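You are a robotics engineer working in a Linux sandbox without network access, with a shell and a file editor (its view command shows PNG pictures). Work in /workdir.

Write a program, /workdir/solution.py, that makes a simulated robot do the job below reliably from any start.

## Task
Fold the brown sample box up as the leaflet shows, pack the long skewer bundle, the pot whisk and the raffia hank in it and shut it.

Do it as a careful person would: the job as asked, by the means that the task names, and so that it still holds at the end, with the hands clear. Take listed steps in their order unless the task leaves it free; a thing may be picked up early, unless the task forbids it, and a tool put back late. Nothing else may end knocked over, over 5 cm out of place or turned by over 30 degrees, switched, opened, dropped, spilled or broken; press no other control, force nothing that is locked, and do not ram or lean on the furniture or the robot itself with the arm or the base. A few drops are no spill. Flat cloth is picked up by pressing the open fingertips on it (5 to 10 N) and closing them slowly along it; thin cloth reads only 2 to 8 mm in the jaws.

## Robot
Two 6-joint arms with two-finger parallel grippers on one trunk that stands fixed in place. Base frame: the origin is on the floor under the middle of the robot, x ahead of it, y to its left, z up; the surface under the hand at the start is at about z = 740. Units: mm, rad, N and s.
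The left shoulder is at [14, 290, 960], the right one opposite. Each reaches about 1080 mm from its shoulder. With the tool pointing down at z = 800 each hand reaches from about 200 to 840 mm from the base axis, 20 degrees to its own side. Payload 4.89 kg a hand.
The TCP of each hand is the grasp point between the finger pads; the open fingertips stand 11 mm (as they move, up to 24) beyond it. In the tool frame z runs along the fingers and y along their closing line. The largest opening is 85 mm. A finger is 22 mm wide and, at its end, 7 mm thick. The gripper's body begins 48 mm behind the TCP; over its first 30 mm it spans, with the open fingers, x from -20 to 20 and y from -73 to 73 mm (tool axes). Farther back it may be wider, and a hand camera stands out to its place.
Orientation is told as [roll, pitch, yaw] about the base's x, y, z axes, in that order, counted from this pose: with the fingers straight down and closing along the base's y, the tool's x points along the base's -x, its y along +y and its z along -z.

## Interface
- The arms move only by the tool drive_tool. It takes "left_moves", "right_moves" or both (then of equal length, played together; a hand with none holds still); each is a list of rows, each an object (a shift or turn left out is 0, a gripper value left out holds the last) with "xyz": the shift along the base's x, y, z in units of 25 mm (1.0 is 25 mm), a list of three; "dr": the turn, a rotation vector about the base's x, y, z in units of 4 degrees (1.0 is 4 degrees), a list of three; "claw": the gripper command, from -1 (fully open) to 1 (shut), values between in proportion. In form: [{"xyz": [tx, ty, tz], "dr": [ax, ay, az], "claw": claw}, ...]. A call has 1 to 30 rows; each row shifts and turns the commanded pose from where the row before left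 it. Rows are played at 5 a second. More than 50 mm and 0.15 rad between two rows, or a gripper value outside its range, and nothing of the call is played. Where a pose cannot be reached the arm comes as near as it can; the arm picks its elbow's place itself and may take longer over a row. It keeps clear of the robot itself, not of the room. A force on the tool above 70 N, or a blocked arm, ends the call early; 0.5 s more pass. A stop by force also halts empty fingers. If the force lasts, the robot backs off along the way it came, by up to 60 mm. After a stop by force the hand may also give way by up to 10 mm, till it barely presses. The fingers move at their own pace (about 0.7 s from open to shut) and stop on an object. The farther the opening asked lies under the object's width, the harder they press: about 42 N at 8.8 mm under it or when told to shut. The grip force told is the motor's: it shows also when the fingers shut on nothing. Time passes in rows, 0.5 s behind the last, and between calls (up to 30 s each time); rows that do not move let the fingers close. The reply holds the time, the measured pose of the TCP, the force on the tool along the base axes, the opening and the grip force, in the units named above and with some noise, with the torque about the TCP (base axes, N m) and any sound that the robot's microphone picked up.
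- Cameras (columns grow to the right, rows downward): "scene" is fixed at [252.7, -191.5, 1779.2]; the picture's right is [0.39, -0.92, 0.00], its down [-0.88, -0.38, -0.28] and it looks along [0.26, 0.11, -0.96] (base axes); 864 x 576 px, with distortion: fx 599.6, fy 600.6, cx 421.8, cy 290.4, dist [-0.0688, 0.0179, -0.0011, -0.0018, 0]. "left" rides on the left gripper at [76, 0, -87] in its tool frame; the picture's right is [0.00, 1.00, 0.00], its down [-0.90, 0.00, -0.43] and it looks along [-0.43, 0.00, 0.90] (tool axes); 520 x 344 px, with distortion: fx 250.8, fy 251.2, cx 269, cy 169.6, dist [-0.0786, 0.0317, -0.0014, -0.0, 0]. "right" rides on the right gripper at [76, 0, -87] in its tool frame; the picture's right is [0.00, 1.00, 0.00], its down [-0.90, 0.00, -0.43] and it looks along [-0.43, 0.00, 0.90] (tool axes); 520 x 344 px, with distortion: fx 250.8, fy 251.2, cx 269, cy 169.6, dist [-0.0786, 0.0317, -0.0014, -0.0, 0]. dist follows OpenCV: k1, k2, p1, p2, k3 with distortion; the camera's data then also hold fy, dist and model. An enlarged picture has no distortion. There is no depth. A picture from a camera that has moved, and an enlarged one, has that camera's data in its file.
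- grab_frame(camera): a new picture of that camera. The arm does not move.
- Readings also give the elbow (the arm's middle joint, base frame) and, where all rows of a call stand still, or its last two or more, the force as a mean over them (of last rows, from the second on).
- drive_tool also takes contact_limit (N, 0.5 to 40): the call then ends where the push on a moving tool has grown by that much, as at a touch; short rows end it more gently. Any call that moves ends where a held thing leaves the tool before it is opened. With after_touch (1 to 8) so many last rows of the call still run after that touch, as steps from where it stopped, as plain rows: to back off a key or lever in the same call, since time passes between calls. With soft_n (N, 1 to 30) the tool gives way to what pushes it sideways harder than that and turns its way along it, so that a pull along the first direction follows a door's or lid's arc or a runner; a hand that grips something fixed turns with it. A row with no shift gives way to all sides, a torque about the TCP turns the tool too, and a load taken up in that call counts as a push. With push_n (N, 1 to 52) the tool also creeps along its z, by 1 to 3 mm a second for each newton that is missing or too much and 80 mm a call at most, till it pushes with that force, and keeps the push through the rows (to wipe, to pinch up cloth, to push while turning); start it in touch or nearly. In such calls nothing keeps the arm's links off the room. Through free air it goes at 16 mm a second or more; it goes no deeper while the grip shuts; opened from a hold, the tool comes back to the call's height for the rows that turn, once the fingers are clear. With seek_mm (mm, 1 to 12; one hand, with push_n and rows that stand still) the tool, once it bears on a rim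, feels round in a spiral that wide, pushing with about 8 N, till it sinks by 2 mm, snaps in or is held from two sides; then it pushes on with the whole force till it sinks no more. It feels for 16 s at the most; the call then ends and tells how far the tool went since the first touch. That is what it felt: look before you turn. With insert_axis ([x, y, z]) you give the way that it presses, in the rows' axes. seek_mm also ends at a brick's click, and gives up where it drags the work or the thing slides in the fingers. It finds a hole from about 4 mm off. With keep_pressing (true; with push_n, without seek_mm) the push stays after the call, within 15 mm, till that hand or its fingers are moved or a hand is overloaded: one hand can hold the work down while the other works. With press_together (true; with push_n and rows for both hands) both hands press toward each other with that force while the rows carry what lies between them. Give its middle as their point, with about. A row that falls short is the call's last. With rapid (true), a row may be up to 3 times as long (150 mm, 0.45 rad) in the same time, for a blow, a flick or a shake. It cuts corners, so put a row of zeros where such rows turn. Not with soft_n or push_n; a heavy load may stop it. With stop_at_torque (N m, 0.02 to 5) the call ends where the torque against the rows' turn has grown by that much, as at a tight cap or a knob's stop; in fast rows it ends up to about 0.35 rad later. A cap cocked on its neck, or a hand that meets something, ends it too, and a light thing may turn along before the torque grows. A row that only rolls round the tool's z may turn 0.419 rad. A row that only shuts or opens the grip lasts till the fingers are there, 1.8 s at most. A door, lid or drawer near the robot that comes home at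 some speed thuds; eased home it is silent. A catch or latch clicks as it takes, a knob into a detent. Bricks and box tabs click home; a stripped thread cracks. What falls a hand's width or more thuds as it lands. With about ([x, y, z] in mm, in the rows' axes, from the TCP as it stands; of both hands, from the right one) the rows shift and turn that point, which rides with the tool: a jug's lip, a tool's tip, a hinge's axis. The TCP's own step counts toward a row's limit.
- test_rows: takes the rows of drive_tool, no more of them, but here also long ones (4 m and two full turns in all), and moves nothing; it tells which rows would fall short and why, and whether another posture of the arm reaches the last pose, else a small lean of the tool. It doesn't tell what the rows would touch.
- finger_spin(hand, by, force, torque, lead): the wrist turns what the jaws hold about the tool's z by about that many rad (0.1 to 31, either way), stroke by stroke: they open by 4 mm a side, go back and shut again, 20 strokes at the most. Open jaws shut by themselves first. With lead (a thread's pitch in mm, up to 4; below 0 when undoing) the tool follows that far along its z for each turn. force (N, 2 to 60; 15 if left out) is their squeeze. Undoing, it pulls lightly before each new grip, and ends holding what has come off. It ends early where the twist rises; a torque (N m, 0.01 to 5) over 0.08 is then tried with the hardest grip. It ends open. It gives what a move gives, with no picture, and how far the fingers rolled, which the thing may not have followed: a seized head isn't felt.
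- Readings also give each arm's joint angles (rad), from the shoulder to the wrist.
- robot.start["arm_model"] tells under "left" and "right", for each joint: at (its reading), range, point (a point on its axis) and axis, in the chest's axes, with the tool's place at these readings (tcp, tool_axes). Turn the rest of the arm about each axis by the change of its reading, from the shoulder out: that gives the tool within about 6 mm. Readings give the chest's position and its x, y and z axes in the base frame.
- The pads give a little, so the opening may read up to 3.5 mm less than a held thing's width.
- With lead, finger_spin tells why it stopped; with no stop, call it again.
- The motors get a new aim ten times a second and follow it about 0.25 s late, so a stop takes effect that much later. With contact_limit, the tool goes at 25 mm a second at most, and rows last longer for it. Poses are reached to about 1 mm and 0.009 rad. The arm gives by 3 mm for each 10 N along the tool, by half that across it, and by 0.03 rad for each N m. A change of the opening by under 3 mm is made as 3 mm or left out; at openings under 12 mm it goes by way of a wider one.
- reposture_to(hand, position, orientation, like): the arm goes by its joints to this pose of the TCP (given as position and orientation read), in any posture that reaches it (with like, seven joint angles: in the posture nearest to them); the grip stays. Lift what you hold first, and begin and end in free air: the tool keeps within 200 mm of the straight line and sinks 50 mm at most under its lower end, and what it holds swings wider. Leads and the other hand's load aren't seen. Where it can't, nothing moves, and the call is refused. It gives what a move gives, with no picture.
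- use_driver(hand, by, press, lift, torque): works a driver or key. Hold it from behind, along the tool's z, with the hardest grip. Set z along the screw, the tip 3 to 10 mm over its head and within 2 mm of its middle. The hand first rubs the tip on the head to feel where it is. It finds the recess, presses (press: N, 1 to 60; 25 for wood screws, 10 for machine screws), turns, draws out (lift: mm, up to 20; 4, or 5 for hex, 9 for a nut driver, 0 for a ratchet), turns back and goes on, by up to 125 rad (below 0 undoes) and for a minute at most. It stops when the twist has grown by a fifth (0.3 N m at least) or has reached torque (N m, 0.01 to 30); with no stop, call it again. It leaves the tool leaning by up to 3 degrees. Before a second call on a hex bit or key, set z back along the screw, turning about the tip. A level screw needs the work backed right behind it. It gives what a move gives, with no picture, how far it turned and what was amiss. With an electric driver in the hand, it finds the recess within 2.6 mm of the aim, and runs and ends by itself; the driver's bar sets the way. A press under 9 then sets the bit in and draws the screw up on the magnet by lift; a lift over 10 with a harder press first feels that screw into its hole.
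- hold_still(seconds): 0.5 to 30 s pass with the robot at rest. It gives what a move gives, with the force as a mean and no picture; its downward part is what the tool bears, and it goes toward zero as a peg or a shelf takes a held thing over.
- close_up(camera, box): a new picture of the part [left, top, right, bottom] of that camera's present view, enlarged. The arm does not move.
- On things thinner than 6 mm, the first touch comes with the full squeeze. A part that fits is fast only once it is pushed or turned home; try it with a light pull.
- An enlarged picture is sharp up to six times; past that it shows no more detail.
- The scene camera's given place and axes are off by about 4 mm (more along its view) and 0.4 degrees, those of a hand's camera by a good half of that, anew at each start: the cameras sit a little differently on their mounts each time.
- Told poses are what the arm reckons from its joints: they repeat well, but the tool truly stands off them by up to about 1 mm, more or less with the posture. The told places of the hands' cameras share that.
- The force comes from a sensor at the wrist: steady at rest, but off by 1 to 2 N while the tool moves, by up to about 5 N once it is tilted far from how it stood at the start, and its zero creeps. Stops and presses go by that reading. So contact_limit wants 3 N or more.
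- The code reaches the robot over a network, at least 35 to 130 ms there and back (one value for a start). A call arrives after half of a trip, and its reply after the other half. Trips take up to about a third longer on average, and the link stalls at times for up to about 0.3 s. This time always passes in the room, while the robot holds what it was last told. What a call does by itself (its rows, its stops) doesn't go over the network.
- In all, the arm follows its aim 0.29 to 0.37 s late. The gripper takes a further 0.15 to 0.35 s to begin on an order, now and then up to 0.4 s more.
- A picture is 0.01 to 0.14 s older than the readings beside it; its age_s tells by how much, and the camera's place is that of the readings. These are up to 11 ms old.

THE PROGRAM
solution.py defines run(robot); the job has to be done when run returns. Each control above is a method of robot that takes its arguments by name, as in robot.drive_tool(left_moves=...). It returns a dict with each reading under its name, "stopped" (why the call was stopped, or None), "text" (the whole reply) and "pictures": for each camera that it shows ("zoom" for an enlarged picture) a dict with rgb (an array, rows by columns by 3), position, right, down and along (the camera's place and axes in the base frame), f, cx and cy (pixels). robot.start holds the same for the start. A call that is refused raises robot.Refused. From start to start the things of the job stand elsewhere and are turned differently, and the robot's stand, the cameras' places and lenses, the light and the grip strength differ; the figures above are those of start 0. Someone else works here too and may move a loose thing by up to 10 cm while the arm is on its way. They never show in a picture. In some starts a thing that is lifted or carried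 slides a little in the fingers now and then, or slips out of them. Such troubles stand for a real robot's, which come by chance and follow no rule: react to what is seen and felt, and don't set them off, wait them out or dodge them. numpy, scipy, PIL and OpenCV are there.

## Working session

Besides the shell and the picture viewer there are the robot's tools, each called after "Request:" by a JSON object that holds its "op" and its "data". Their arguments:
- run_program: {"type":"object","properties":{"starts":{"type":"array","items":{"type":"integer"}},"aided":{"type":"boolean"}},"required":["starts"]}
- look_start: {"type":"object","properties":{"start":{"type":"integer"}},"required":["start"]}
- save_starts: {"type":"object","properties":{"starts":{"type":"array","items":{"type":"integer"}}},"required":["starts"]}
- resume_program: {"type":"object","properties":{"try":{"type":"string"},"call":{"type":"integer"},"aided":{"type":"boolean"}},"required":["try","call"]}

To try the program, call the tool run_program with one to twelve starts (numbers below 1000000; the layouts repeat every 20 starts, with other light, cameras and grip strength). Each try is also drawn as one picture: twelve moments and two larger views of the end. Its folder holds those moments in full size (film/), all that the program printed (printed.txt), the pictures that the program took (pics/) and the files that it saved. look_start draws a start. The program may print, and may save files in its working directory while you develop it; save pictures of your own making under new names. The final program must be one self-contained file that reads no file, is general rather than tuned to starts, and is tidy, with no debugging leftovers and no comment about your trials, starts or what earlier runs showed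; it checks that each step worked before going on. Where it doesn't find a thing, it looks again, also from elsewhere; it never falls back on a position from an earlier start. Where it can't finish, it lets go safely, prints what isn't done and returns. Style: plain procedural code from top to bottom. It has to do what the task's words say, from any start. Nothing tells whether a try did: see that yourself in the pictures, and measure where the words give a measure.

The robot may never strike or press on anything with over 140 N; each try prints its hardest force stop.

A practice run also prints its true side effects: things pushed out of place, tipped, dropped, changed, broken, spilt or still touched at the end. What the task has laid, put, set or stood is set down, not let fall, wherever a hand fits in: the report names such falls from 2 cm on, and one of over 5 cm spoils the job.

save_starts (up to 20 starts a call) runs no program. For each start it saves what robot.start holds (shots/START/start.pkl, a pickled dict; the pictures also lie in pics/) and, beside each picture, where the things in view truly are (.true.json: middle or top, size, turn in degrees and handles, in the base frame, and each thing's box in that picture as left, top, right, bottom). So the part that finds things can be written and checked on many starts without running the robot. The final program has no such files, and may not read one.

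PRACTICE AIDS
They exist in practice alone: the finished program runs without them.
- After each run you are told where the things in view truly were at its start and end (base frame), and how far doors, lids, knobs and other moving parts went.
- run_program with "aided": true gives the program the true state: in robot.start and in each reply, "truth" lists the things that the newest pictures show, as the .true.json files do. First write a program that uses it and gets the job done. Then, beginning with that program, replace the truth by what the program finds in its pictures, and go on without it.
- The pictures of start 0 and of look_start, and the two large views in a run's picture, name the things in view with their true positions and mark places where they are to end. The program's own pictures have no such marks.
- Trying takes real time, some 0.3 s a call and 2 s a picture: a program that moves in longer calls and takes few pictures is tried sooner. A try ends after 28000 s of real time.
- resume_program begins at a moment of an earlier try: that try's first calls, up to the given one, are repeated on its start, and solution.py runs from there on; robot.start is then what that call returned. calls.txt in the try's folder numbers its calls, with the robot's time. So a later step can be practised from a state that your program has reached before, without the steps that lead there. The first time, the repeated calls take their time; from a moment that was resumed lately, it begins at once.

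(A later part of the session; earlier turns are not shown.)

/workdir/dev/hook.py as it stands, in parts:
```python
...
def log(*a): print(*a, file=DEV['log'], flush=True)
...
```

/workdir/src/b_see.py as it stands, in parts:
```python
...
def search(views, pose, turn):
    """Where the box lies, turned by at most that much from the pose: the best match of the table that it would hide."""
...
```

View /workdir/v/m.png

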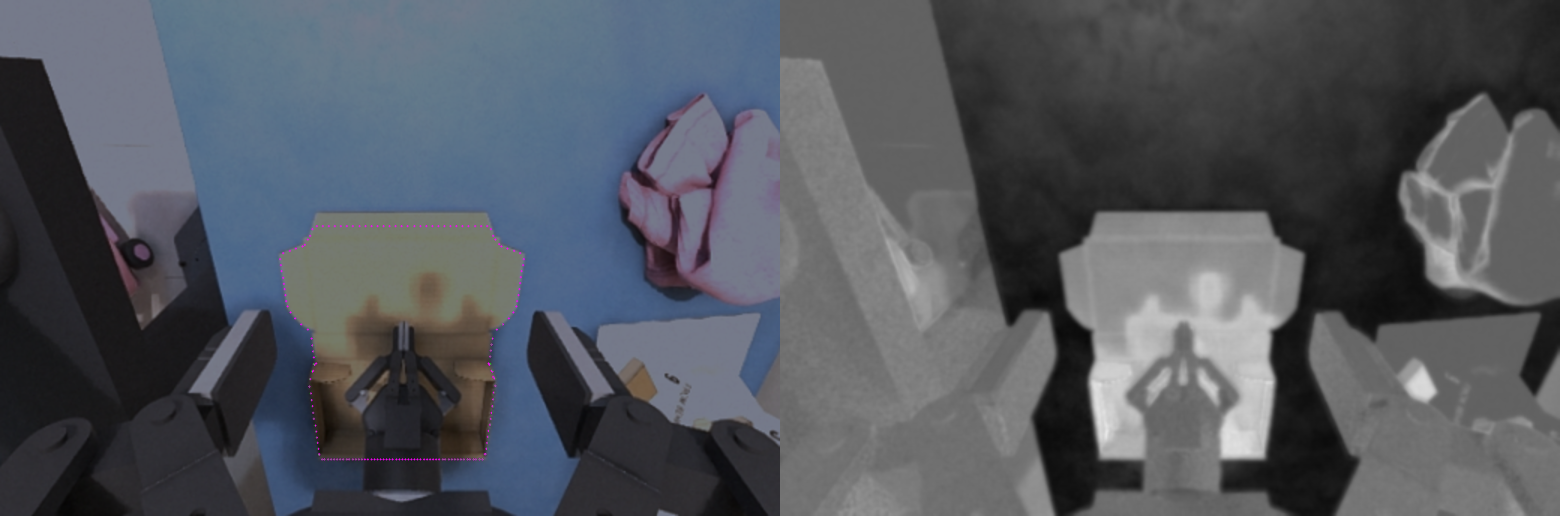

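```bash
cd /workdir; python3 - <<'E'
import glob,re
for d in sorted(glob.glob('runs/054_*')+glob.glob('runs/059_*')+glob.glob('runs/063_*')):
    L=open(d+'/log.txt').read().splitlines()
    for i,l in enumerate(L):
        if 'swing_lid' in l and 'LOCATE' in L[i-1]:
            e=re.search(r'True (\S+).*err (\S+)',L[i-1]); seg=L[i:i+16]
            rock=[s for s in seg if 'swing_lid' in s][1]
            m=re.search(r'R\((\S+?)\) F\((\S+?)\).*\|d (\S+)',rock); v=float(m.group(1).split(',')[1]); dy=float(m.group(3).split(',')[1])
            k=seg.index(rock); fl=[re.findall(r'(?:LID|FLA)=\d+',s) for s in seg[k:k+5]]; F=re.search(r'F\((\S+?)\)',seg[k+4]).group(1)
            print(d[5:],e.group(1),'err',e.group(2),f'horn v {v:.1f} true {v-dy:.1f} z {m.group(1).split(",")[2]} F {m.group(2)}',' '.join(x for f in fl for x in f).replace('FLA=','f').replace('LID=','L'),'F',F)
E
cat > dev/t_clip.py <<'E'
exec(open('/workdir/dev/offl.py').read())
from multiprocessing import Pool
def one(d):
    out=[]
    for f in sorted(glob.glob(d+'/pics/*.png')):
        if 'scene' in f: continue
        a=np.array(Image.open(f).convert('RGB')).astype(int); m=(a[...,0]>=250)&(a[...,2]<225)
        out.append((m.mean(),f,np.median(a[m],axis=0) if m.any() else 0))
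    out.sort(key=lambda o:-o[0]); return d,sum(o[0]>0.02 for o in out),len(out),out[0]
with Pool(8) as p:
    for d,n,N,o in p.map(one,sorted(glob.glob('/workdir/runs/05[1459]_*')+glob.glob('/workdir/runs/063_*')+glob.glob('/workdir/runs/049_*'))):
        if n: print(d[14:],n,N,round(o[0],2),o[1].split('/')[-1],o[2])
E
python3 dev/t_clip.py; nproc
```

```text
054_start123 1.00 err -1.6,0.5,-0.2 horn v -69.7 true -69.3 z 40.4 F -3,-6,21 L56 f84 L62 f90 L68 f98 L74 f102 L81 F -2,5,10
054_start126 1.00 err 0.1,0.9,0.1 horn v -68.9 true -68.0 z 40.2 F -4,-0,20 f87 L63 f93 L69 f100 L76 f104 L82 F -5,5,11
054_start131 1.00 err -1.0,1.1,0.4 horn v -68.9 true -68.0 z 40.6 F -4,-6,21 L57 f88 L63 f95 L69 f103 L75 f106 L81 f104 F -3,6,15
054_start135 1.00 err 0.4,1.8,-0.4 horn v -68.9 true -67.1 z 40.6 F -3,-1,20 f87 L61 f93 L67 f101 L74 f106 L80 F -4,5,14
054_start136 1.00 err -1.4,2.1,0.2 horn v -68.4 true -66.1 z 40.4 F -4,-1,17 L55 f88 L62 f94 L67 f102 L74 f107 L78 F -1,8,19
054_start137 1.00 err -1.5,0.7,0.2 horn v -69.2 true -68.5 z 40.3 F -3,-1,20 f86 L63 f92 L68 f99 L75 f103 L81 F -3,6,11
054_start139 1.00 err -1.7,0.8,-0.1 horn v -69.6 true -69.0 z 40.1 F -8,-2,20 f87 L62 f92 L68 f101 L74 f105 L81 F -2,7,13
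054_start140 1.00 err -2.1,1.5,-0.3 horn v -69.0 true -67.5 z 40.2 F -1,-7,21 L56 f87 L62 f94 L69 f101 L75 f105 L81 f104 F -3,6,11
059_start141 1.00 err 0.8,0.5,0.2 horn v -69.4 true -68.7 z 40.3 F 0,-5,20 f85 L63 f91 L68 f98 L74 f102 L81 F -0,4,9
059_start144 1.00 err 2.7,1.8,0.3 horn v -68.8 true -67.0 z 40.5 F -2,-3,19 L56 f90 L62 f95 L68 f103 L74 f107 L79 F -4,7,18
059_start145 0.99 err 0.6,-0.1,0.3 horn v -69.9 true -70.2 z 40.1 F 1,-5,21 L57 f83 L62 f89 L69 f97 L74 f101 L83 F -5,1,9
059_start153 0.99 err 1.7,-1.0,0.4 horn v -69.5 true -70.5 z 39.9 F -3,-5,21 f83 L63 f89 L69 f97 L76 f100 L83 F -3,2,9
059_start154 1.00 err -2.3,1.0,-0.1 horn v -69.0 true -68.1 z 40.0 F -2,-3,20 L57 f87 L62 f92 L68 f100 L75 f104 L82 F -2,6,14
059_start156 1.00 err -1.2,-1.5,-0.1 horn v -69.0 true -70.5 z 40.3 F -2,-7,20 f84 L63 f89 L70 f97 L76 f100 L83 F -2,4,6
059_start157 1.00 err -2.3,0.5,-0.0 horn v -69.8 true -69.5 z 40.3 F -1,-5,20 L57 f84 L63 f90 L68 f97 L74 f101 L82 F -0,3,10
059_start158 1.00 err 0.4,2.9,0.2 horn v -70.0 true -67.3 z 40.3 F -1,-4,19 L55 f88 L61 f94 L67 f103 L74 f107 L79 F -6,8,18
063_start160 1.00 err 0.7,-2.4,0.4 horn v -69.4 true -71.8 z 39.9 F -1,-3,20 f80 L64 f85 L70 f93 L76 f96 F -7,6,27
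063_start163 1.00 err 0.1,-4.4,0.4 horn v -69.1 true -73.5 z 39.8 F 1,-5,21 f78 L64 f82 L70 f91 L75 f94 F -7,7,31
063_start163 1.00 err 0.4,-0.6,0.2 horn v -68.8 true -70.2 z 40.2 F -4,-0,20 L64 f89 L70 f97 L75 f100 L83 F -3,3,9
063_start164 0.99 err -0.6,-0.2,0.1 horn v -69.9 true -70.1 z 40.1 F -2,-4,20 f83 L64 f89 L70 f97 L76 f100 L83 F -2,2,8
063_start165 0.98 err -2.7,-1.1,0.1 horn v -69.6 true -70.9 z 40.3 F -1,-5,20 f81 L63 f86 L69 f94 L76 f98 L83 f96 F -0,1,4
063_start166 1.00 err -0.1,0.5,0.0 horn v -68.6 true -68.3 z 40.6 F 1,-1,18 f86 L62 f92 L69 f100 L75 f104 L82 F -4,5,11
063_start167 1.00 err -1.2,-3.3,0.3 horn v -69.6 true -72.3 z 40.2 F 1,-4,19 f78 L63 f83 L70 f91 L76 f95 F -5,5,26
063_start167 1.00 err -0.1,0.1,0.7 horn v -68.8 true -68.5 z 40.2 F -1,-3,21 L63 f90 L69 f98 L75 f102 L82 F -2,3,8
063_start168 1.00 err -3.0,-0.9,-0.2 horn v -69.8 true -70.6 z 39.8 F -3,-4,22 f80 L63 f85 L69 f94 L75 f98 L84 f95 F -1,1,5
063_start169 1.00 err -1.1,-0.6,-0.3 horn v -69.8 true -70.4 z 40.0 F -2,-7,20 L57 f80 L63 f88 L70 f96 L76 f99 L84 f95 F -1,4,6
063_start170 1.00 err -0.7,-0.5,0.1 horn v -68.5 true -69.0 z 40.5 F 0,0,18 f87 L63 f93 L68 f100 L76 f104 L81 F -3,6,12
063_start172 1.00 err -1.0,0.4,0.2 horn v -69.3 true -69.3 z 40.5 F 1,1,20 f86 L63 f92 L69 f100 L75 f103 L82 F -3,5,11
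063_start179 1.00 err -0.8,-3.1,0.0 horn v -68.9 true -72.0 z 40.0 F -1,-4,20 f81 L63 f86 L70 f94 L76 f97 F -6,5,28
063_start179 0.90 err 0.0,-1.4,-0.0 horn v -69.3 true -70.7 z 40.0 F -4,-3,21 L64 f86 L70 f94 L77 f97 L85 f94 F -1,0,4
049_start102 2 72 0.05 051_left.png [254. 187. 204.]
049_start103 41 81 0.16 080_left.png [255. 181. 117.]
049_start109 1 80 0.04 307_left.png [255. 192. 205.]
049_start118 3 95 0.03 386_right.png [255. 231. 210.]
051_start130 1 77 0.03 224_left.png [254. 173. 184.]
054_start123 4 82 0.03 338_left.png [254. 178. 197.]
054_start131 1 89 0.03 038_left.png [254. 179. 189.]
054_start133 6 50 0.03 218_left.png [255. 189. 213.]
054_start134 2 72 0.04 298_left.png [254. 180. 196.]
054_start135 55 83 0.22 232_left.png [255. 206. 142.]
054_start136 2 70 0.03 306_left.png [254. 181. 194.]
054_start137 3 84 0.03 058_left.png [254. 238. 218.]
054_start139 2 87 0.03 334_left.png [255. 178. 197.]
054_start140 3 75 0.05 034_left.png [254. 233. 211.]
055_start201 2 184 0.03 012_right.png [254. 232. 213.]
055_start202 1 78 0.02 038_left.png [254. 190. 216.]
055_start203 4 82 0.03 127_right.png [254. 227. 211.]
055_start205 5 75 0.04 281_left.png [255. 174. 189.]
055_start206 26 86 0.07 231_left.png [254. 231. 211.]
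055_start208 1 75 0.02 352_right.png [255. 251. 133.]
055_start209 39 82 0.19 212_left.png [255. 207. 147.]
059_start153 11 93 0.04 117_right.png [255. 229. 215.]
059_start154 2 91 0.02 245_left.png [254. 177. 198.]
059_start156 11 86 0.04 348_left.png [254. 192. 210.]
059_start158 25 93 0.12 015_right.png [254. 211. 153.]
059_start159 1 60 0.02 282_left.png [254. 188. 217.]
063_start160 3 81 0.03 322_left.png [254. 179. 198.]
063_start175 49 56 0.21 038_left.png [255. 252. 188.]
2
```

```bash
cd /workdir; sed -n '/checkpoint 3 /,/checkpoint 4 /p' runs/063_start163/log.txt | grep -E "tuck_front|press_front|LOCATE" | sed 's/|d [-0-9.,]*//; s/tuck_front://' | cut -c1-120 | tail -48; sed -n '/checkpoint 11 /,/checkpoint 12 /p' runs/063_start163/log.txt | grep -E "SPOT|pick|set_down" | sed 's/|d [-0-9.,]*//' | cut -c1-130 | head -70
```

```text
  [108] LOCATE True 0.99 at 520.8,152.1,-2.0 err 0.4,0.1,0.1 
  [112] LOCATE True 1.00 at 520.8,152.9,-2.0 err 0.2,0.3,-0.1 FW=1(0) WT=-0(0) IW=-0(0)
  [118] LOCATE True 0.96 at 521.7,154.6,-2.1 err 0.3,0.0,-0.0 FW=2(1) WT=22(22) IW=2(1)
  [126] LOCATE True 0.98 at 521.5,154.6,-2.2 err -0.1,0.6,-0.2 FW=51(52) WT=50(56) IW=10(1)
[127] 783 R(-61.6,-123.4,74.9) F(1,-2,-2) w42.3  
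[128] 784 R(-61.0,-118.6,49.4) F(1,-1,-2) w42.3  
[129] 785 R(-61.1,-50.4,35.0) F(1,-5,0) w47.3/15N  FW=85 WT=64 IW=2
[130] 785 R(-61.0,-56.2,20.9) F(-1,-2,16) w46.7/19N  FW=77 WT=92 IW=7
[131] 795 R(-60.5,-56.3,24.8) F(1,0,-1) w67.6  FW=59 WT=56
[132] 796 R(-61.2,-55.6,82.4) F(0,0,0) w67.3  FW=52
  [134] LOCATE True 0.98 at 521.6,154.9,-2.2 err 0.0,0.9,-0.2 FW=51(52) WT=51(56) IW=9(0)
[135] 783 R(-61.6,-123.9,75.7) F(0,-2,-2) w42.0  
[136] 784 R(-61.4,-118.5,49.9) F(1,-1,-2) w42.0  
[137] 785 R(-61.8,-49.9,36.6) F(0,-6,3) w42.0  NFE=94 FFE=94 FW=91 WT=84 IW=4
[138] 785 R(-61.1,-56.8,18.5) F(-1,-7,16) w28.7/9N  WT=98 IW=36
[139] 791 R(-61.7,-55.7,10.4) F(0,-0,6) w31.3/6N  IW=43
[140] 791 R(-61.8,-59.3,9.4) F(0,-7,3) w29.6/4N  IW=52
[141] 791 R(-61.7,-60.3,11.5) F(0,5,4) w28.7/18N  tilt1 WT=96 IW=57
[142] 791 R(-62.1,-62.3,11.5) F(2,10,1) w28.4/17N  tilt1 NFE=91 FFE=91 FW=89 IW=61
[143] 791 R(-61.7,-63.2,12.6) F(0,6,1) w20.3/16N  tilt1 WT=80 IW=83
[144] 791 R(-61.8,-64.1,11.0) F(4,2,-0) w15.7/17N  WT=77 IW=91
[145] 793 R(-61.7,-65.0,11.2) F(3,5,-1) w13.9/15N  WT=73 IW=98
[146] 794 R(-61.3,-64.7,6.3) F(-2,-5,26) w14.5/15N  
[147] 795 R(-61.6,-64.1,8.0) F(-1,2,2) w35.1  FW=87 IW=80
[148] 796 R(-62.7,-65.1,61.0) F(0,1,-0) w34.8  FFE=88 FW=53 WT=58 IW=58
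  [150] LOCATE True 0.98 at 521.6,155.0,-2.2 err -0.0,1.2,-0.1 FW=52(53) WT=44(58) IW=65(58)
[151] 783 R(-63.5,-123.0,77.2) F(0,-2,-2) w42.0  
[152] 783 R(-60.8,-125.6,74.4) F(1,-1,-2) w42.0  
[153] 784 R(-60.6,-119.8,49.1) F(0,-2,-2) w42.0  
[154] 785 R(-60.6,-51.2,33.7) F(2,-4,-1) w40.9  FW=90
[155] 785 R(-60.1,-60.2,13.7) F(0,1,-0) w25.5  FFE=90 FW=88 WT=76 IW=75 // stopped in row 9 (right hand): the held thing
[156] 785 R(-60.4,-58.9,12.0) F(0,-2,4) w26.1  
[157] 791 R(-60.9,-60.9,5.5) F(2,-5,-0) w21.2  IW=84
[158] 791 R(-61.0,-60.1,6.9) F(0,-2,1) w28.7/4N  tilt1 FW=91 WT=72 IW=82
[159] 791 R(-61.3,-69.5,8.0) F(-2,-10,5) w14.8/20N  WT=70 IW=110
[160] 791 R(-61.5,-69.3,8.9) F(-1,-2,3) w14.8/20N  tilt1 
[161] 791 R(-61.1,-67.1,10.1) F(-1,3,1) w10.4/18N  tilt2 
[162] 791 R(-61.0,-66.8,8.3) F(1,7,-4) w9.3/16N  tilt1 
[163] 794 R(-61.0,-66.9,3.4) F(-6,-2,24) w9.3/16N  WT=81 IW=100 // heard: click, click
[164] 795 R(-61.5,-67.1,4.5) F(0,1,1) w29.6  IW=98
[165] 796 R(-61.5,-68.1,58.6) F(0,1,0) w29.6  
  [167] LOCATE True 0.94 at 521.6,155.8,-2.3 err 0.0,2.0,-0.1 FW=87(89) WT=4(81) IW=1(98)
  [169] LOCATE True 0.97 at 521.3,153.3,-2.4 err -0.1,-0.5,-0.2 
[170] press_front:802 R(-21.3,-65.4,50.4) F(0,-0,1) w0.0/18N  
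[171] press_front:803 R(-21.3,-63.2,40.3) F(-5,-1,30) w0.0/11N  WT=91 IW=88
[172] press_front:804 R(-21.1,-64.8,59.7) F(-0,1,-1) w0.0/17N  
  [174] LOCATE True 0.94 at 521.3,155.8,-2.3 err -0.3,2.0,-0.1 FW=87(89) WT=4(91) IW=1(88)
  [176] LOCATE True 0.97 at 521.4,153.2,-2.3 err 0.0,-0.6,-0.2 
  [303] SPOT skewer bundle uv [  -7. -470.] a -47 err 1,-3,0 z15 tilt0
[304] pick:1025 R(-6.4,-470.7,170.2) F(-1,1,0) w85.3  
  [305] SPOT skewer bundle uv [  -6. -469.] a -47 err 2,-2,0 z15 tilt0
[306] pick:1033 R(-5.8,-468.5,70.7) F(-0,1,1) w47.3  
[307] pick:1034 R(-5.3,-468.7,7.9) F(-1,1,0) w47.3  
[308] pick:1036 R(-5.3,-468.8,9.0) F(-1,1,0) w22.9/21N  
[309] pick:1039 R(-5.8,-468.8,55.7) F(-0,0,-0) w22.9/21N  
  [314] SPOT skewer bundle uv [ -1. -35.] a -179 err 2,1,1 z62 tilt1
[316] set_down:1045 R(1.3,-35.1,33.1) F(-0,0,0) w22.9/21N   // stopped in row 9 (right hand): the force on the tool changed by as 
[317] set_down:1047 R(1.2,-35.5,53.8) F(0,1,-2) w22.9/21N  
[319] set_down:1045 R(0.0,-35.6,33.1) F(1,1,1) w22.9/21N   // stopped in row 8 (right hand): the force on the tool changed by as m
[320] set_down:1047 R(-0.2,-35.7,54.2) F(-0,1,-1) w22.9/20N  
[322] set_down:1045 R(-19.9,-35.1,33.0) F(-0,1,0) w22.9/21N   // stopped in row 8 (right hand): the force on the tool changed by a
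[323] set_down:1047 R(-20.2,-35.4,53.7) F(-0,1,-1) w22.9/21N  
[325] set_down:1045 R(19.9,-36.0,33.2) F(-1,2,1) w22.9/21N   // stopped in row 8 (right hand): the force on the tool changed by as
[326] set_down:1047 R(20.3,-35.8,53.7) F(0,1,-0) w22.9/20N  
[328] set_down:1045 R(-5.4,-470.2,9.0) F(0,1,1) w22.9/21N   // stopped in row 22 (right hand): the force on the tool changed by as
[329] set_down:1049 R(-5.3,-470.0,10.0) F(-0,1,0) w27.5  
[330] set_down:1050 R(-5.6,-470.0,70.5) F(-0,1,0) w27.5  
  [335] SPOT skewer bundle uv [  -6. -469.] a -47 err 1,-2,0 z15 tilt0
[336] pick:1025 R(-6.0,-469.3,169.7) F(-1,1,0) w85.3  
  [337] SPOT skewer bundle uv [  -5. -468.] a -47 err 2,-1,0 z15 tilt0
[338] pick:1033 R(-4.6,-467.9,69.4) F(-0,1,-0) w47.3  
[339] pick:1034 R(-4.8,-467.8,7.5) F(-0,1,1) w47.3  
[340] pick:1036 R(-4.6,-467.7,7.5) F(-0,1,0) w22.9/21N  
[341] pick:1039 R(-5.4,-467.7,54.6) F(-0,1,-0) w22.9/21N  
  [346] SPOT skewer bundle uv [ -3. -37.] a -178 err 1,0,3 z61 tilt0
[348] set_down:1045 R(1.3,-36.3,35.1) F(-1,1,2) w22.9/21N   // stopped in row 8 (right hand): the force on the tool changed by as 
[349] set_down:1047 R(2.9,-35.6,53.9) F(0,1,-1) w22.9/21N  
[351] set_down:1045 R(0.2,-35.7,33.2) F(-1,1,1) w22.9/21N   // stopped in row 8 (right hand): the force on the tool changed by as 
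[352] set_down:1047 R(0.2,-35.5,53.7) F(-0,1,-1) w22.9/21N  
[354] set_down:1045 R(-19.7,-35.4,32.7) F(0,1,-0) w22.9/21N   // stopped in row 8 (right hand): the force on the tool changed by a
[355] set_down:1047 R(-20.0,-35.7,54.2) F(-0,1,-0) w22.9/21N  
[357] set_down:1045 R(19.9,-35.8,33.0) F(-0,1,1) w22.9/21N   // stopped in row 8 (right hand): the force on the tool changed by as
[358] set_down:1047 R(19.9,-35.1,53.7) F(-0,1,-1) w22.9/21N  
[360] set_down:1045 R(-5.1,-467.8,8.9) F(-0,1,-0) w22.9/21N   // stopped in row 22 (right hand): the force on the tool changed by 
[361] set_down:1049 R(-5.1,-467.6,10.0) F(-0,0,-0) w27.5  
[362] set_down:1050 R(-5.7,-467.4,70.3) F(0,0,-0) w27.5  
  [367] SPOT skewer bundle uv [  -5. -468.] a -47 err 2,-2,0 z15 tilt0
[368] pick:1025 R(-6.1,-466.4,169.4) F(-0,1,1) w85.3  
  [369] SPOT skewer bundle uv [  -5. -467.] a -47 err 2,-1,0 z15 tilt0
[370] pick:1033 R(-6.2,-465.6,70.2) F(-0,1,-0) w47.3  
[371] pick:1034 R(-5.9,-465.7,7.3) F(-0,1,0) w47.3  
[372] pick:1036 R(-6.0,-465.4,7.5) F(-0,1,-0) w22.9/21N  
[373] pick:1039 R(-6.0,-465.6,54.4) F(-1,1,-1) w22.9/21N  
  [378] SPOT skewer bundle uv [  1. -32.] a -179 err 2,1,1 z62 tilt1
[380] set_down:1045 R(-0.8,-33.9,6.5) F(-1,1,1) w22.9/21N   // stopped in row 13 (right hand): the force on the tool changed by as
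[381] set_down:1049 R(-0.7,-33.9,7.7) F(-0,1,0) w27.5  
[382] set_down:1050 R(-1.1,-34.3,67.7) F(0,1,-0) w27.5  
  [385] SPOT skewer bundle uv [  0. -30.] a -180 err 2,2,1 z14 tilt0
  [387] SPOT pot whisk uv [  38. -423.] a 133 err -2,-2,0 z13 tilt0
[388] pick:1025 R(37.7,-423.2,169.7) F(-0,1,0) w84.7  
  [389] SPOT pot whisk uv [  40. -421.] a 133 err 0,0,0 z13 tilt0
[390] pick:1033 R(39.4,-421.7,69.7) F(0,1,0) w45.5  
[391] pick:1034 R(39.5,-421.4,7.1) F(-0,1,0) w45.5  
[392] pick:1036 R(39.4,-421.4,7.5) F(-0,1,1) w21.5/21N  
[393] pick:1039 R(39.2,-421.6,54.5) F(-0,1,-0) w21.5/21N  
  [398] SPOT pot whisk uv [-2.  4.] a -180 err -2,1,1 z60 tilt1
[400] set_down:1045 R(1.5,4.0,6.1) F(-2,-1,7) w21.5/21N  
[401] set_down:1049 R(1.6,4.0,3.8) F(0,1,0) w27.5  
[402] set_down:1050 R(1.1,3.6,63.9) F(-0,0,-0) w27.5  
  [405] SPOT skewer bundle uv [ -1. -34.] a -2 err 1,2,0 z14 tilt0
  [405] SPOT pot whisk uv [-0.  5.] a -180 err -2,1,1 z12 tilt0
  [407] SPOT raffia hank uv [  81. -382.] a -47 err -1,-2,0 z13 tilt0
[408] pick:1025 R(79.6,-382.0,170.3) F(-0,1,1) w85.3  
  [409] SPOT raffia hank uv [  83. -380.] a -47 err 1,-1,0 z13 tilt0
[410] pick:1033 R(82.2,-380.7,70.6) F(-0,1,0) w51.9  
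[411] pick:1034 R(82.4,-380.7,8.8) F(0,1,0) w51.9  
[412] pick:1036 R(82.2,-380.7,9.6) F(-0,1,0) w28.1/21N  
[413] pick:1039 R(82.0,-380.7,57.0) F(0,1,-0) w28.1/20N  
```

```bash
cd /workdir; wc -l src/*.py; cat src/a_core.py
```

```text
  248 src/a_core.py
  193 src/b_see.py
  150 src/c_stage.py
  342 src/d_fold.py
  217 src/e_pack.py
   65 src/f_run.py
 1215 total
"""Fold the brown sample box, pack the three goods in it and shut it.

Lengths are in mm and angles in degrees. The box's own axes start on the table under the
middle of its base: u runs along its length, v toward the lid and z up.
A hand's pose is (place of the TCP, tool axes, opening).
"""
import math

import cv2
import numpy as np
from scipy.optimize import least_squares
from scipy.spatial.transform import Rotation

UP = np.array([0., 0., 1.])
TOOL_DOWN = np.diag([-1., 1., -1.])
SIDE = {'left': 1, 'right': -1}
OTHER = {'left': 'right', 'right': 'left'}
TABLE = 740.0
CARD = 3.0

# The flat blank. Each panel has its parent, a point on its crease, the way away from that
# crease, and its outline.
BASE = [(-111.5, -69), (111.5, -69), (111.5, 69), (-111.5, 69)]
PANELS = {
    'front wall': ('base', (0, -69), (0, -1), [(-113, -69), (113, -69), (113, -107.2), (-113, -107.2)]),
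    'wall top': ('front wall', (0, -107.2), (0, -1), [(-109, -107.2), (109, -107.2), (109, -113.7), (-109, -113.7)]),
    'inner wall': ('wall top', (0, -113.7), (0, -1), [(-109, -113.7), (109, -113.7), (106, -150.5), (-106, -150.5)]),
    'back wall': ('base', (0, 69), (0, 1), [(-113, 69), (113, 69), (113, 107.1), (-113, 107.1)]),
    'lid': ('back wall', (0, 107.1), (0, 1), [(-107, 107.1), (107, 107.1), (107, 235), (-107, 235)]),
    'flap': ('lid', (0, 235), (0, 1), [(-102, 235), (102, 235), (91, 265), (-91, 265)]),
}
END = {1: 'far', -1: 'near'}
for sign, end in END.items():
    for name, parent, crease, away, outline in (
            ('side', 'base', (111.5, 0), (1, 0), [(111.5, -66), (149.8, -66), (149.8, 66), (111.5, 66)]),
            ('front ear', end + ' side', (0, -65.8), (0, -1),
             [(114.3, -65.8), (147.8, -65.8), (147.8, -114.5), (114.3, -114.5)]),
            ('back ear', end + ' side', (0, 65.8), (0, 1),
             [(114.3, 65.8), (147.8, 65.8), (147.8, 91), (137.8, 111), (114.3, 111)]),
            ('wing', 'lid', (107, 0), (1, 0),
             [(107, 113), (113, 114), (120, 119.5), (127, 128.5), (137, 146), (137, 217), (107, 229)])):
        mirror = np.array([sign, 1])
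        PANELS[f'{end} {name}'] = (parent, crease * mirror, away * mirror, outline * mirror)
PIECES = [('base', BASE)] + [(name, panel[3]) for name, panel in PANELS.items()] + [
    ('inner wall', [(44 * sign, -150.5), (79 * sign, -150.5), (78 * sign, -153.3), (45 * sign, -153.3)])
    for sign in END]
SLABS = [(name, np.array([(u, v, z) for z in (0, CARD) for u, v in outline], float)) for name, outline in PIECES]

state = {}  # the robot, its last reply, the hands' commanded poses and what has been measured
box = {}    # the box's x, y and yaw, how far each panel is folded, and whether it lies rocked back on its lid


class Trouble(Exception):
    """A step could not be done."""


# ---------------------------------------------------------------- geometry

def unit(vector):
    return np.asarray(vector, float) / np.linalg.norm(vector)


def sin(angle):
    return math.sin(math.radians(angle))


def cos(angle):
    return math.cos(math.radians(angle))


def wrap(angle):
    return (angle + 180) % 360 - 180


def heading(vector):
    return math.degrees(math.atan2(vector[1], vector[0]))


def rot(axis, angle):
    return cv2.Rodrigues(unit(axis) * math.radians(angle))[0]


def along(u, v, z=0., pose=box):
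    """A direction in the box's axes, in the base frame."""
    return rot(UP, pose['yaw']) @ np.array([u, v, z], float)


def at(u, v, z, pose=box):
    """A point in the box's axes, in the base frame."""
    return np.array([pose['x'], pose['y'], TABLE]) + along(u, v, z, pose)


def panel_frames(pose):
    """The turn and shift that take each panel from the flat blank to where it is now."""
    def hinged(turn, shift, crease, away, angle):
        fold, crease = rot((away[1], -away[0], 0), angle), np.array([*crease, CARD / 2])
        return turn @ fold, shift + turn @ (crease - fold @ crease)

    tilt = pose['back wall'] if pose['on lid'] else 0
    frames = {'base': hinged(rot(UP, pose['yaw']), at(0, 0, 0, pose), (0, 69), (0, -1), tilt)}
    for name, (parent, crease, away, _) in PANELS.items():
        frames[name] = hinged(*frames[parent], crease, away, pose[name])
    return frames


def placed_slabs(pose):
    frames = panel_frames(pose)
    return [slab @ frames[name][0].T + frames[name][1] for name, slab in SLABS]


def upright(camera_heading):
    """Tool axes with the fingers down and the camera on that side of them."""
    return rot(UP, camera_heading - 180) @ TOOL_DOWN


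def orient(camera, lean=(0, 0), pose=box):
    """Tool axes from the camera's side and the lean of the tool's top, both in the box's axes."""
    axes = upright(heading(along(*camera, pose=pose)))
    lean = along(*lean, pose=pose)
    return rot(np.cross(UP, lean), np.linalg.norm(lean)) @ axes if lean.any() else axes


def finger_reach(opening):
    """How far the fingertips stand beyond the TCP."""
    return math.sqrt(57.5 ** 2 - (opening / 2 - 5.5) ** 2) - 33


def tip(point, axes, opening=0., x=0., y=0.):
    """The pose that puts the fingertips' middle, or the spot x, y from it in tool axes, at the point."""
    return point - axes @ np.array([x, y, finger_reach(opening)]), axes, opening


# ---------------------------------------------------------------- moving

def reading(hand, name):
    return np.array(state['reply'][f'{hand}_{name}'])


def measured(hand):
    axes = Rotation.from_euler('xyz', reading(hand, 'orientation')).as_matrix() @ TOOL_DOWN
    return reading(hand, 'position') + UP * state['rise'][hand], axes, state[hand][2]


def fingertips(hand):
    place, axes, opening = measured(hand)
    return place + axes[:, 2] * finger_reach(opening)


def pace(paths, step, turn):
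    """Cut the hands' paths, which have equally many poses, into rows that each hand plays in time."""
    now = {hand: state[hand] for hand in paths}
    rows = []
    for goals in zip(*paths.values()):
        legs = {hand: (goal[0] - now[hand][0], Rotation.from_matrix(goal[1] @ now[hand][1].T).as_rotvec(),
                       goal[2] - now[hand][2]) for hand, goal in zip(paths, goals)}
        count = max(1, *(math.ceil(max(np.linalg.norm(shift) / step, np.linalg.norm(spin) / math.radians(turn)) - 1e-6)
                         for shift, spin, _ in legs.values()))
        for _ in range(count):
            row = {}
            for hand, (shift, spin, widen) in legs.items():
                place, axes, opening = now[hand]
                now[hand] = (place + shift / count, cv2.Rodrigues(spin / count)[0] @ axes, opening + widen / count)
                row[hand] = ({'xyz': (shift / count / 25).tolist(), 'dr': (np.degrees(spin) / count / 4).tolist(),
                              'claw': float(np.clip(1 - now[hand][2] / 42.5, -1, 1))}, now[hand])
            rows.append(row)
    return rows


def drive(paths, step=45., turn=8.3, **options):
    """Play a list of poses for each hand named. Returns whether a touch ended it early."""
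    rows = pace(paths, step, turn)
    for first in range(0, len(rows), 30):
        batch = rows[first:first + 30]
        moves = {hand + '_moves': [row[hand][0] for row in batch] for hand in paths}
        reply = state['reply'] = state['robot'].drive_tool(**moves, **options)
        state['clicks'] += sum(line.count('click') for line in reply['text'].splitlines() if line.startswith('heard'))
        state.update({hand: batch[-1][hand][1] for hand in paths})
        state.update({hand: measured(hand) for hand in paths if f'{hand} hand out of reach' in reply['text']})
        if not reply['stopped']:
            continue
        state.update({hand: measured(hand) for hand in SIDE})
        if 'left the tool' in reply['stopped']:
            done = first + int(reply['stopped'].split('row ')[1].split()[0]) - 1
            rest = {hand: [row[hand][1] for row in rows[done:]] for hand in paths}
            return drive(rest, step * 1.01, turn * 1.01, **options)
        if 'contact_limit' in options:
            return True
        raise Trouble(reply['stopped'])
    return False


def move(hand, *poses, **options):
    return drive({hand: poses}, **options)


def shifted(hand, shift, opening=None):
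    place, axes, now = state[hand]
    return place + shift, axes, now if opening is None else opening


def wrist_heading(hand, axes):
    """The side that the camera is on, counted through the middle of the wrist's range."""
    middle = 185 - 30 * SIDE[hand]
    tilt = np.cross(axes[:, 2], -UP)
    if tilt.any():
        axes = rot(tilt, math.degrees(math.atan2(np.linalg.norm(tilt), -axes[2, 2]))) @ axes
    return middle + wrap(heading(axes[:, 0]) - middle)


def way_over(hand, goal, height=90):
    """The poses that take a hand up, across over the box with its fingertips at least that high, and to the goal."""
    place, axes, opening = state[hand]
    level = max(TABLE + height, np.vstack(placed_slabs(box))[:, 2].max() + 20) + finger_reach(0)
    start = place + UP * max(0, level - place[2])
    finish = goal[0] + UP * max(0, level - goal[0][2])
    first, last = wrist_heading(hand, axes), wrist_heading(hand, goal[1])
    half = upright((first + last) / 2) if abs(first - last) > 120 else \
        cv2.Rodrigues(cv2.Rodrigues(goal[1] @ axes.T)[0] / 2)[0] @ axes
    return [(start, axes, opening), ((start + finish) / 2, half, goal[2]), (finish, *goal[1:]), goal]


def arrived(hand, goal):
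    place, axes, _ = measured(hand)
    return np.linalg.norm(place - goal[0]) < 2.5 and np.linalg.norm(axes - goal[1]) < 0.04


def travel(goals, height=90):
    """Take each hand named over the work to a goal in free air."""
    for _ in range(2):
        drive({hand: way_over(hand, goal, height) for hand, goal in goals.items()})
        if all(arrived(hand, goal) for hand, goal in goals.items()):
            return
        state.update({hand: measured(hand) for hand in goals})
    raise Trouble('a hand cannot get to where it is needed')


def own_side(hand):
    """The camera's side, in the box's axes, that keeps it away from the other hand."""
    return 0, SIDE[hand]


def aside(hand):
    """A pose clear of the work, from which the hand's camera sees the box."""
    return tip(at(-10, 50 + 270 * SIDE[hand], 280), orient(own_side(hand)), 85.)


def height_of(hand):
    return fingertips(hand)[2] - TABLE
```

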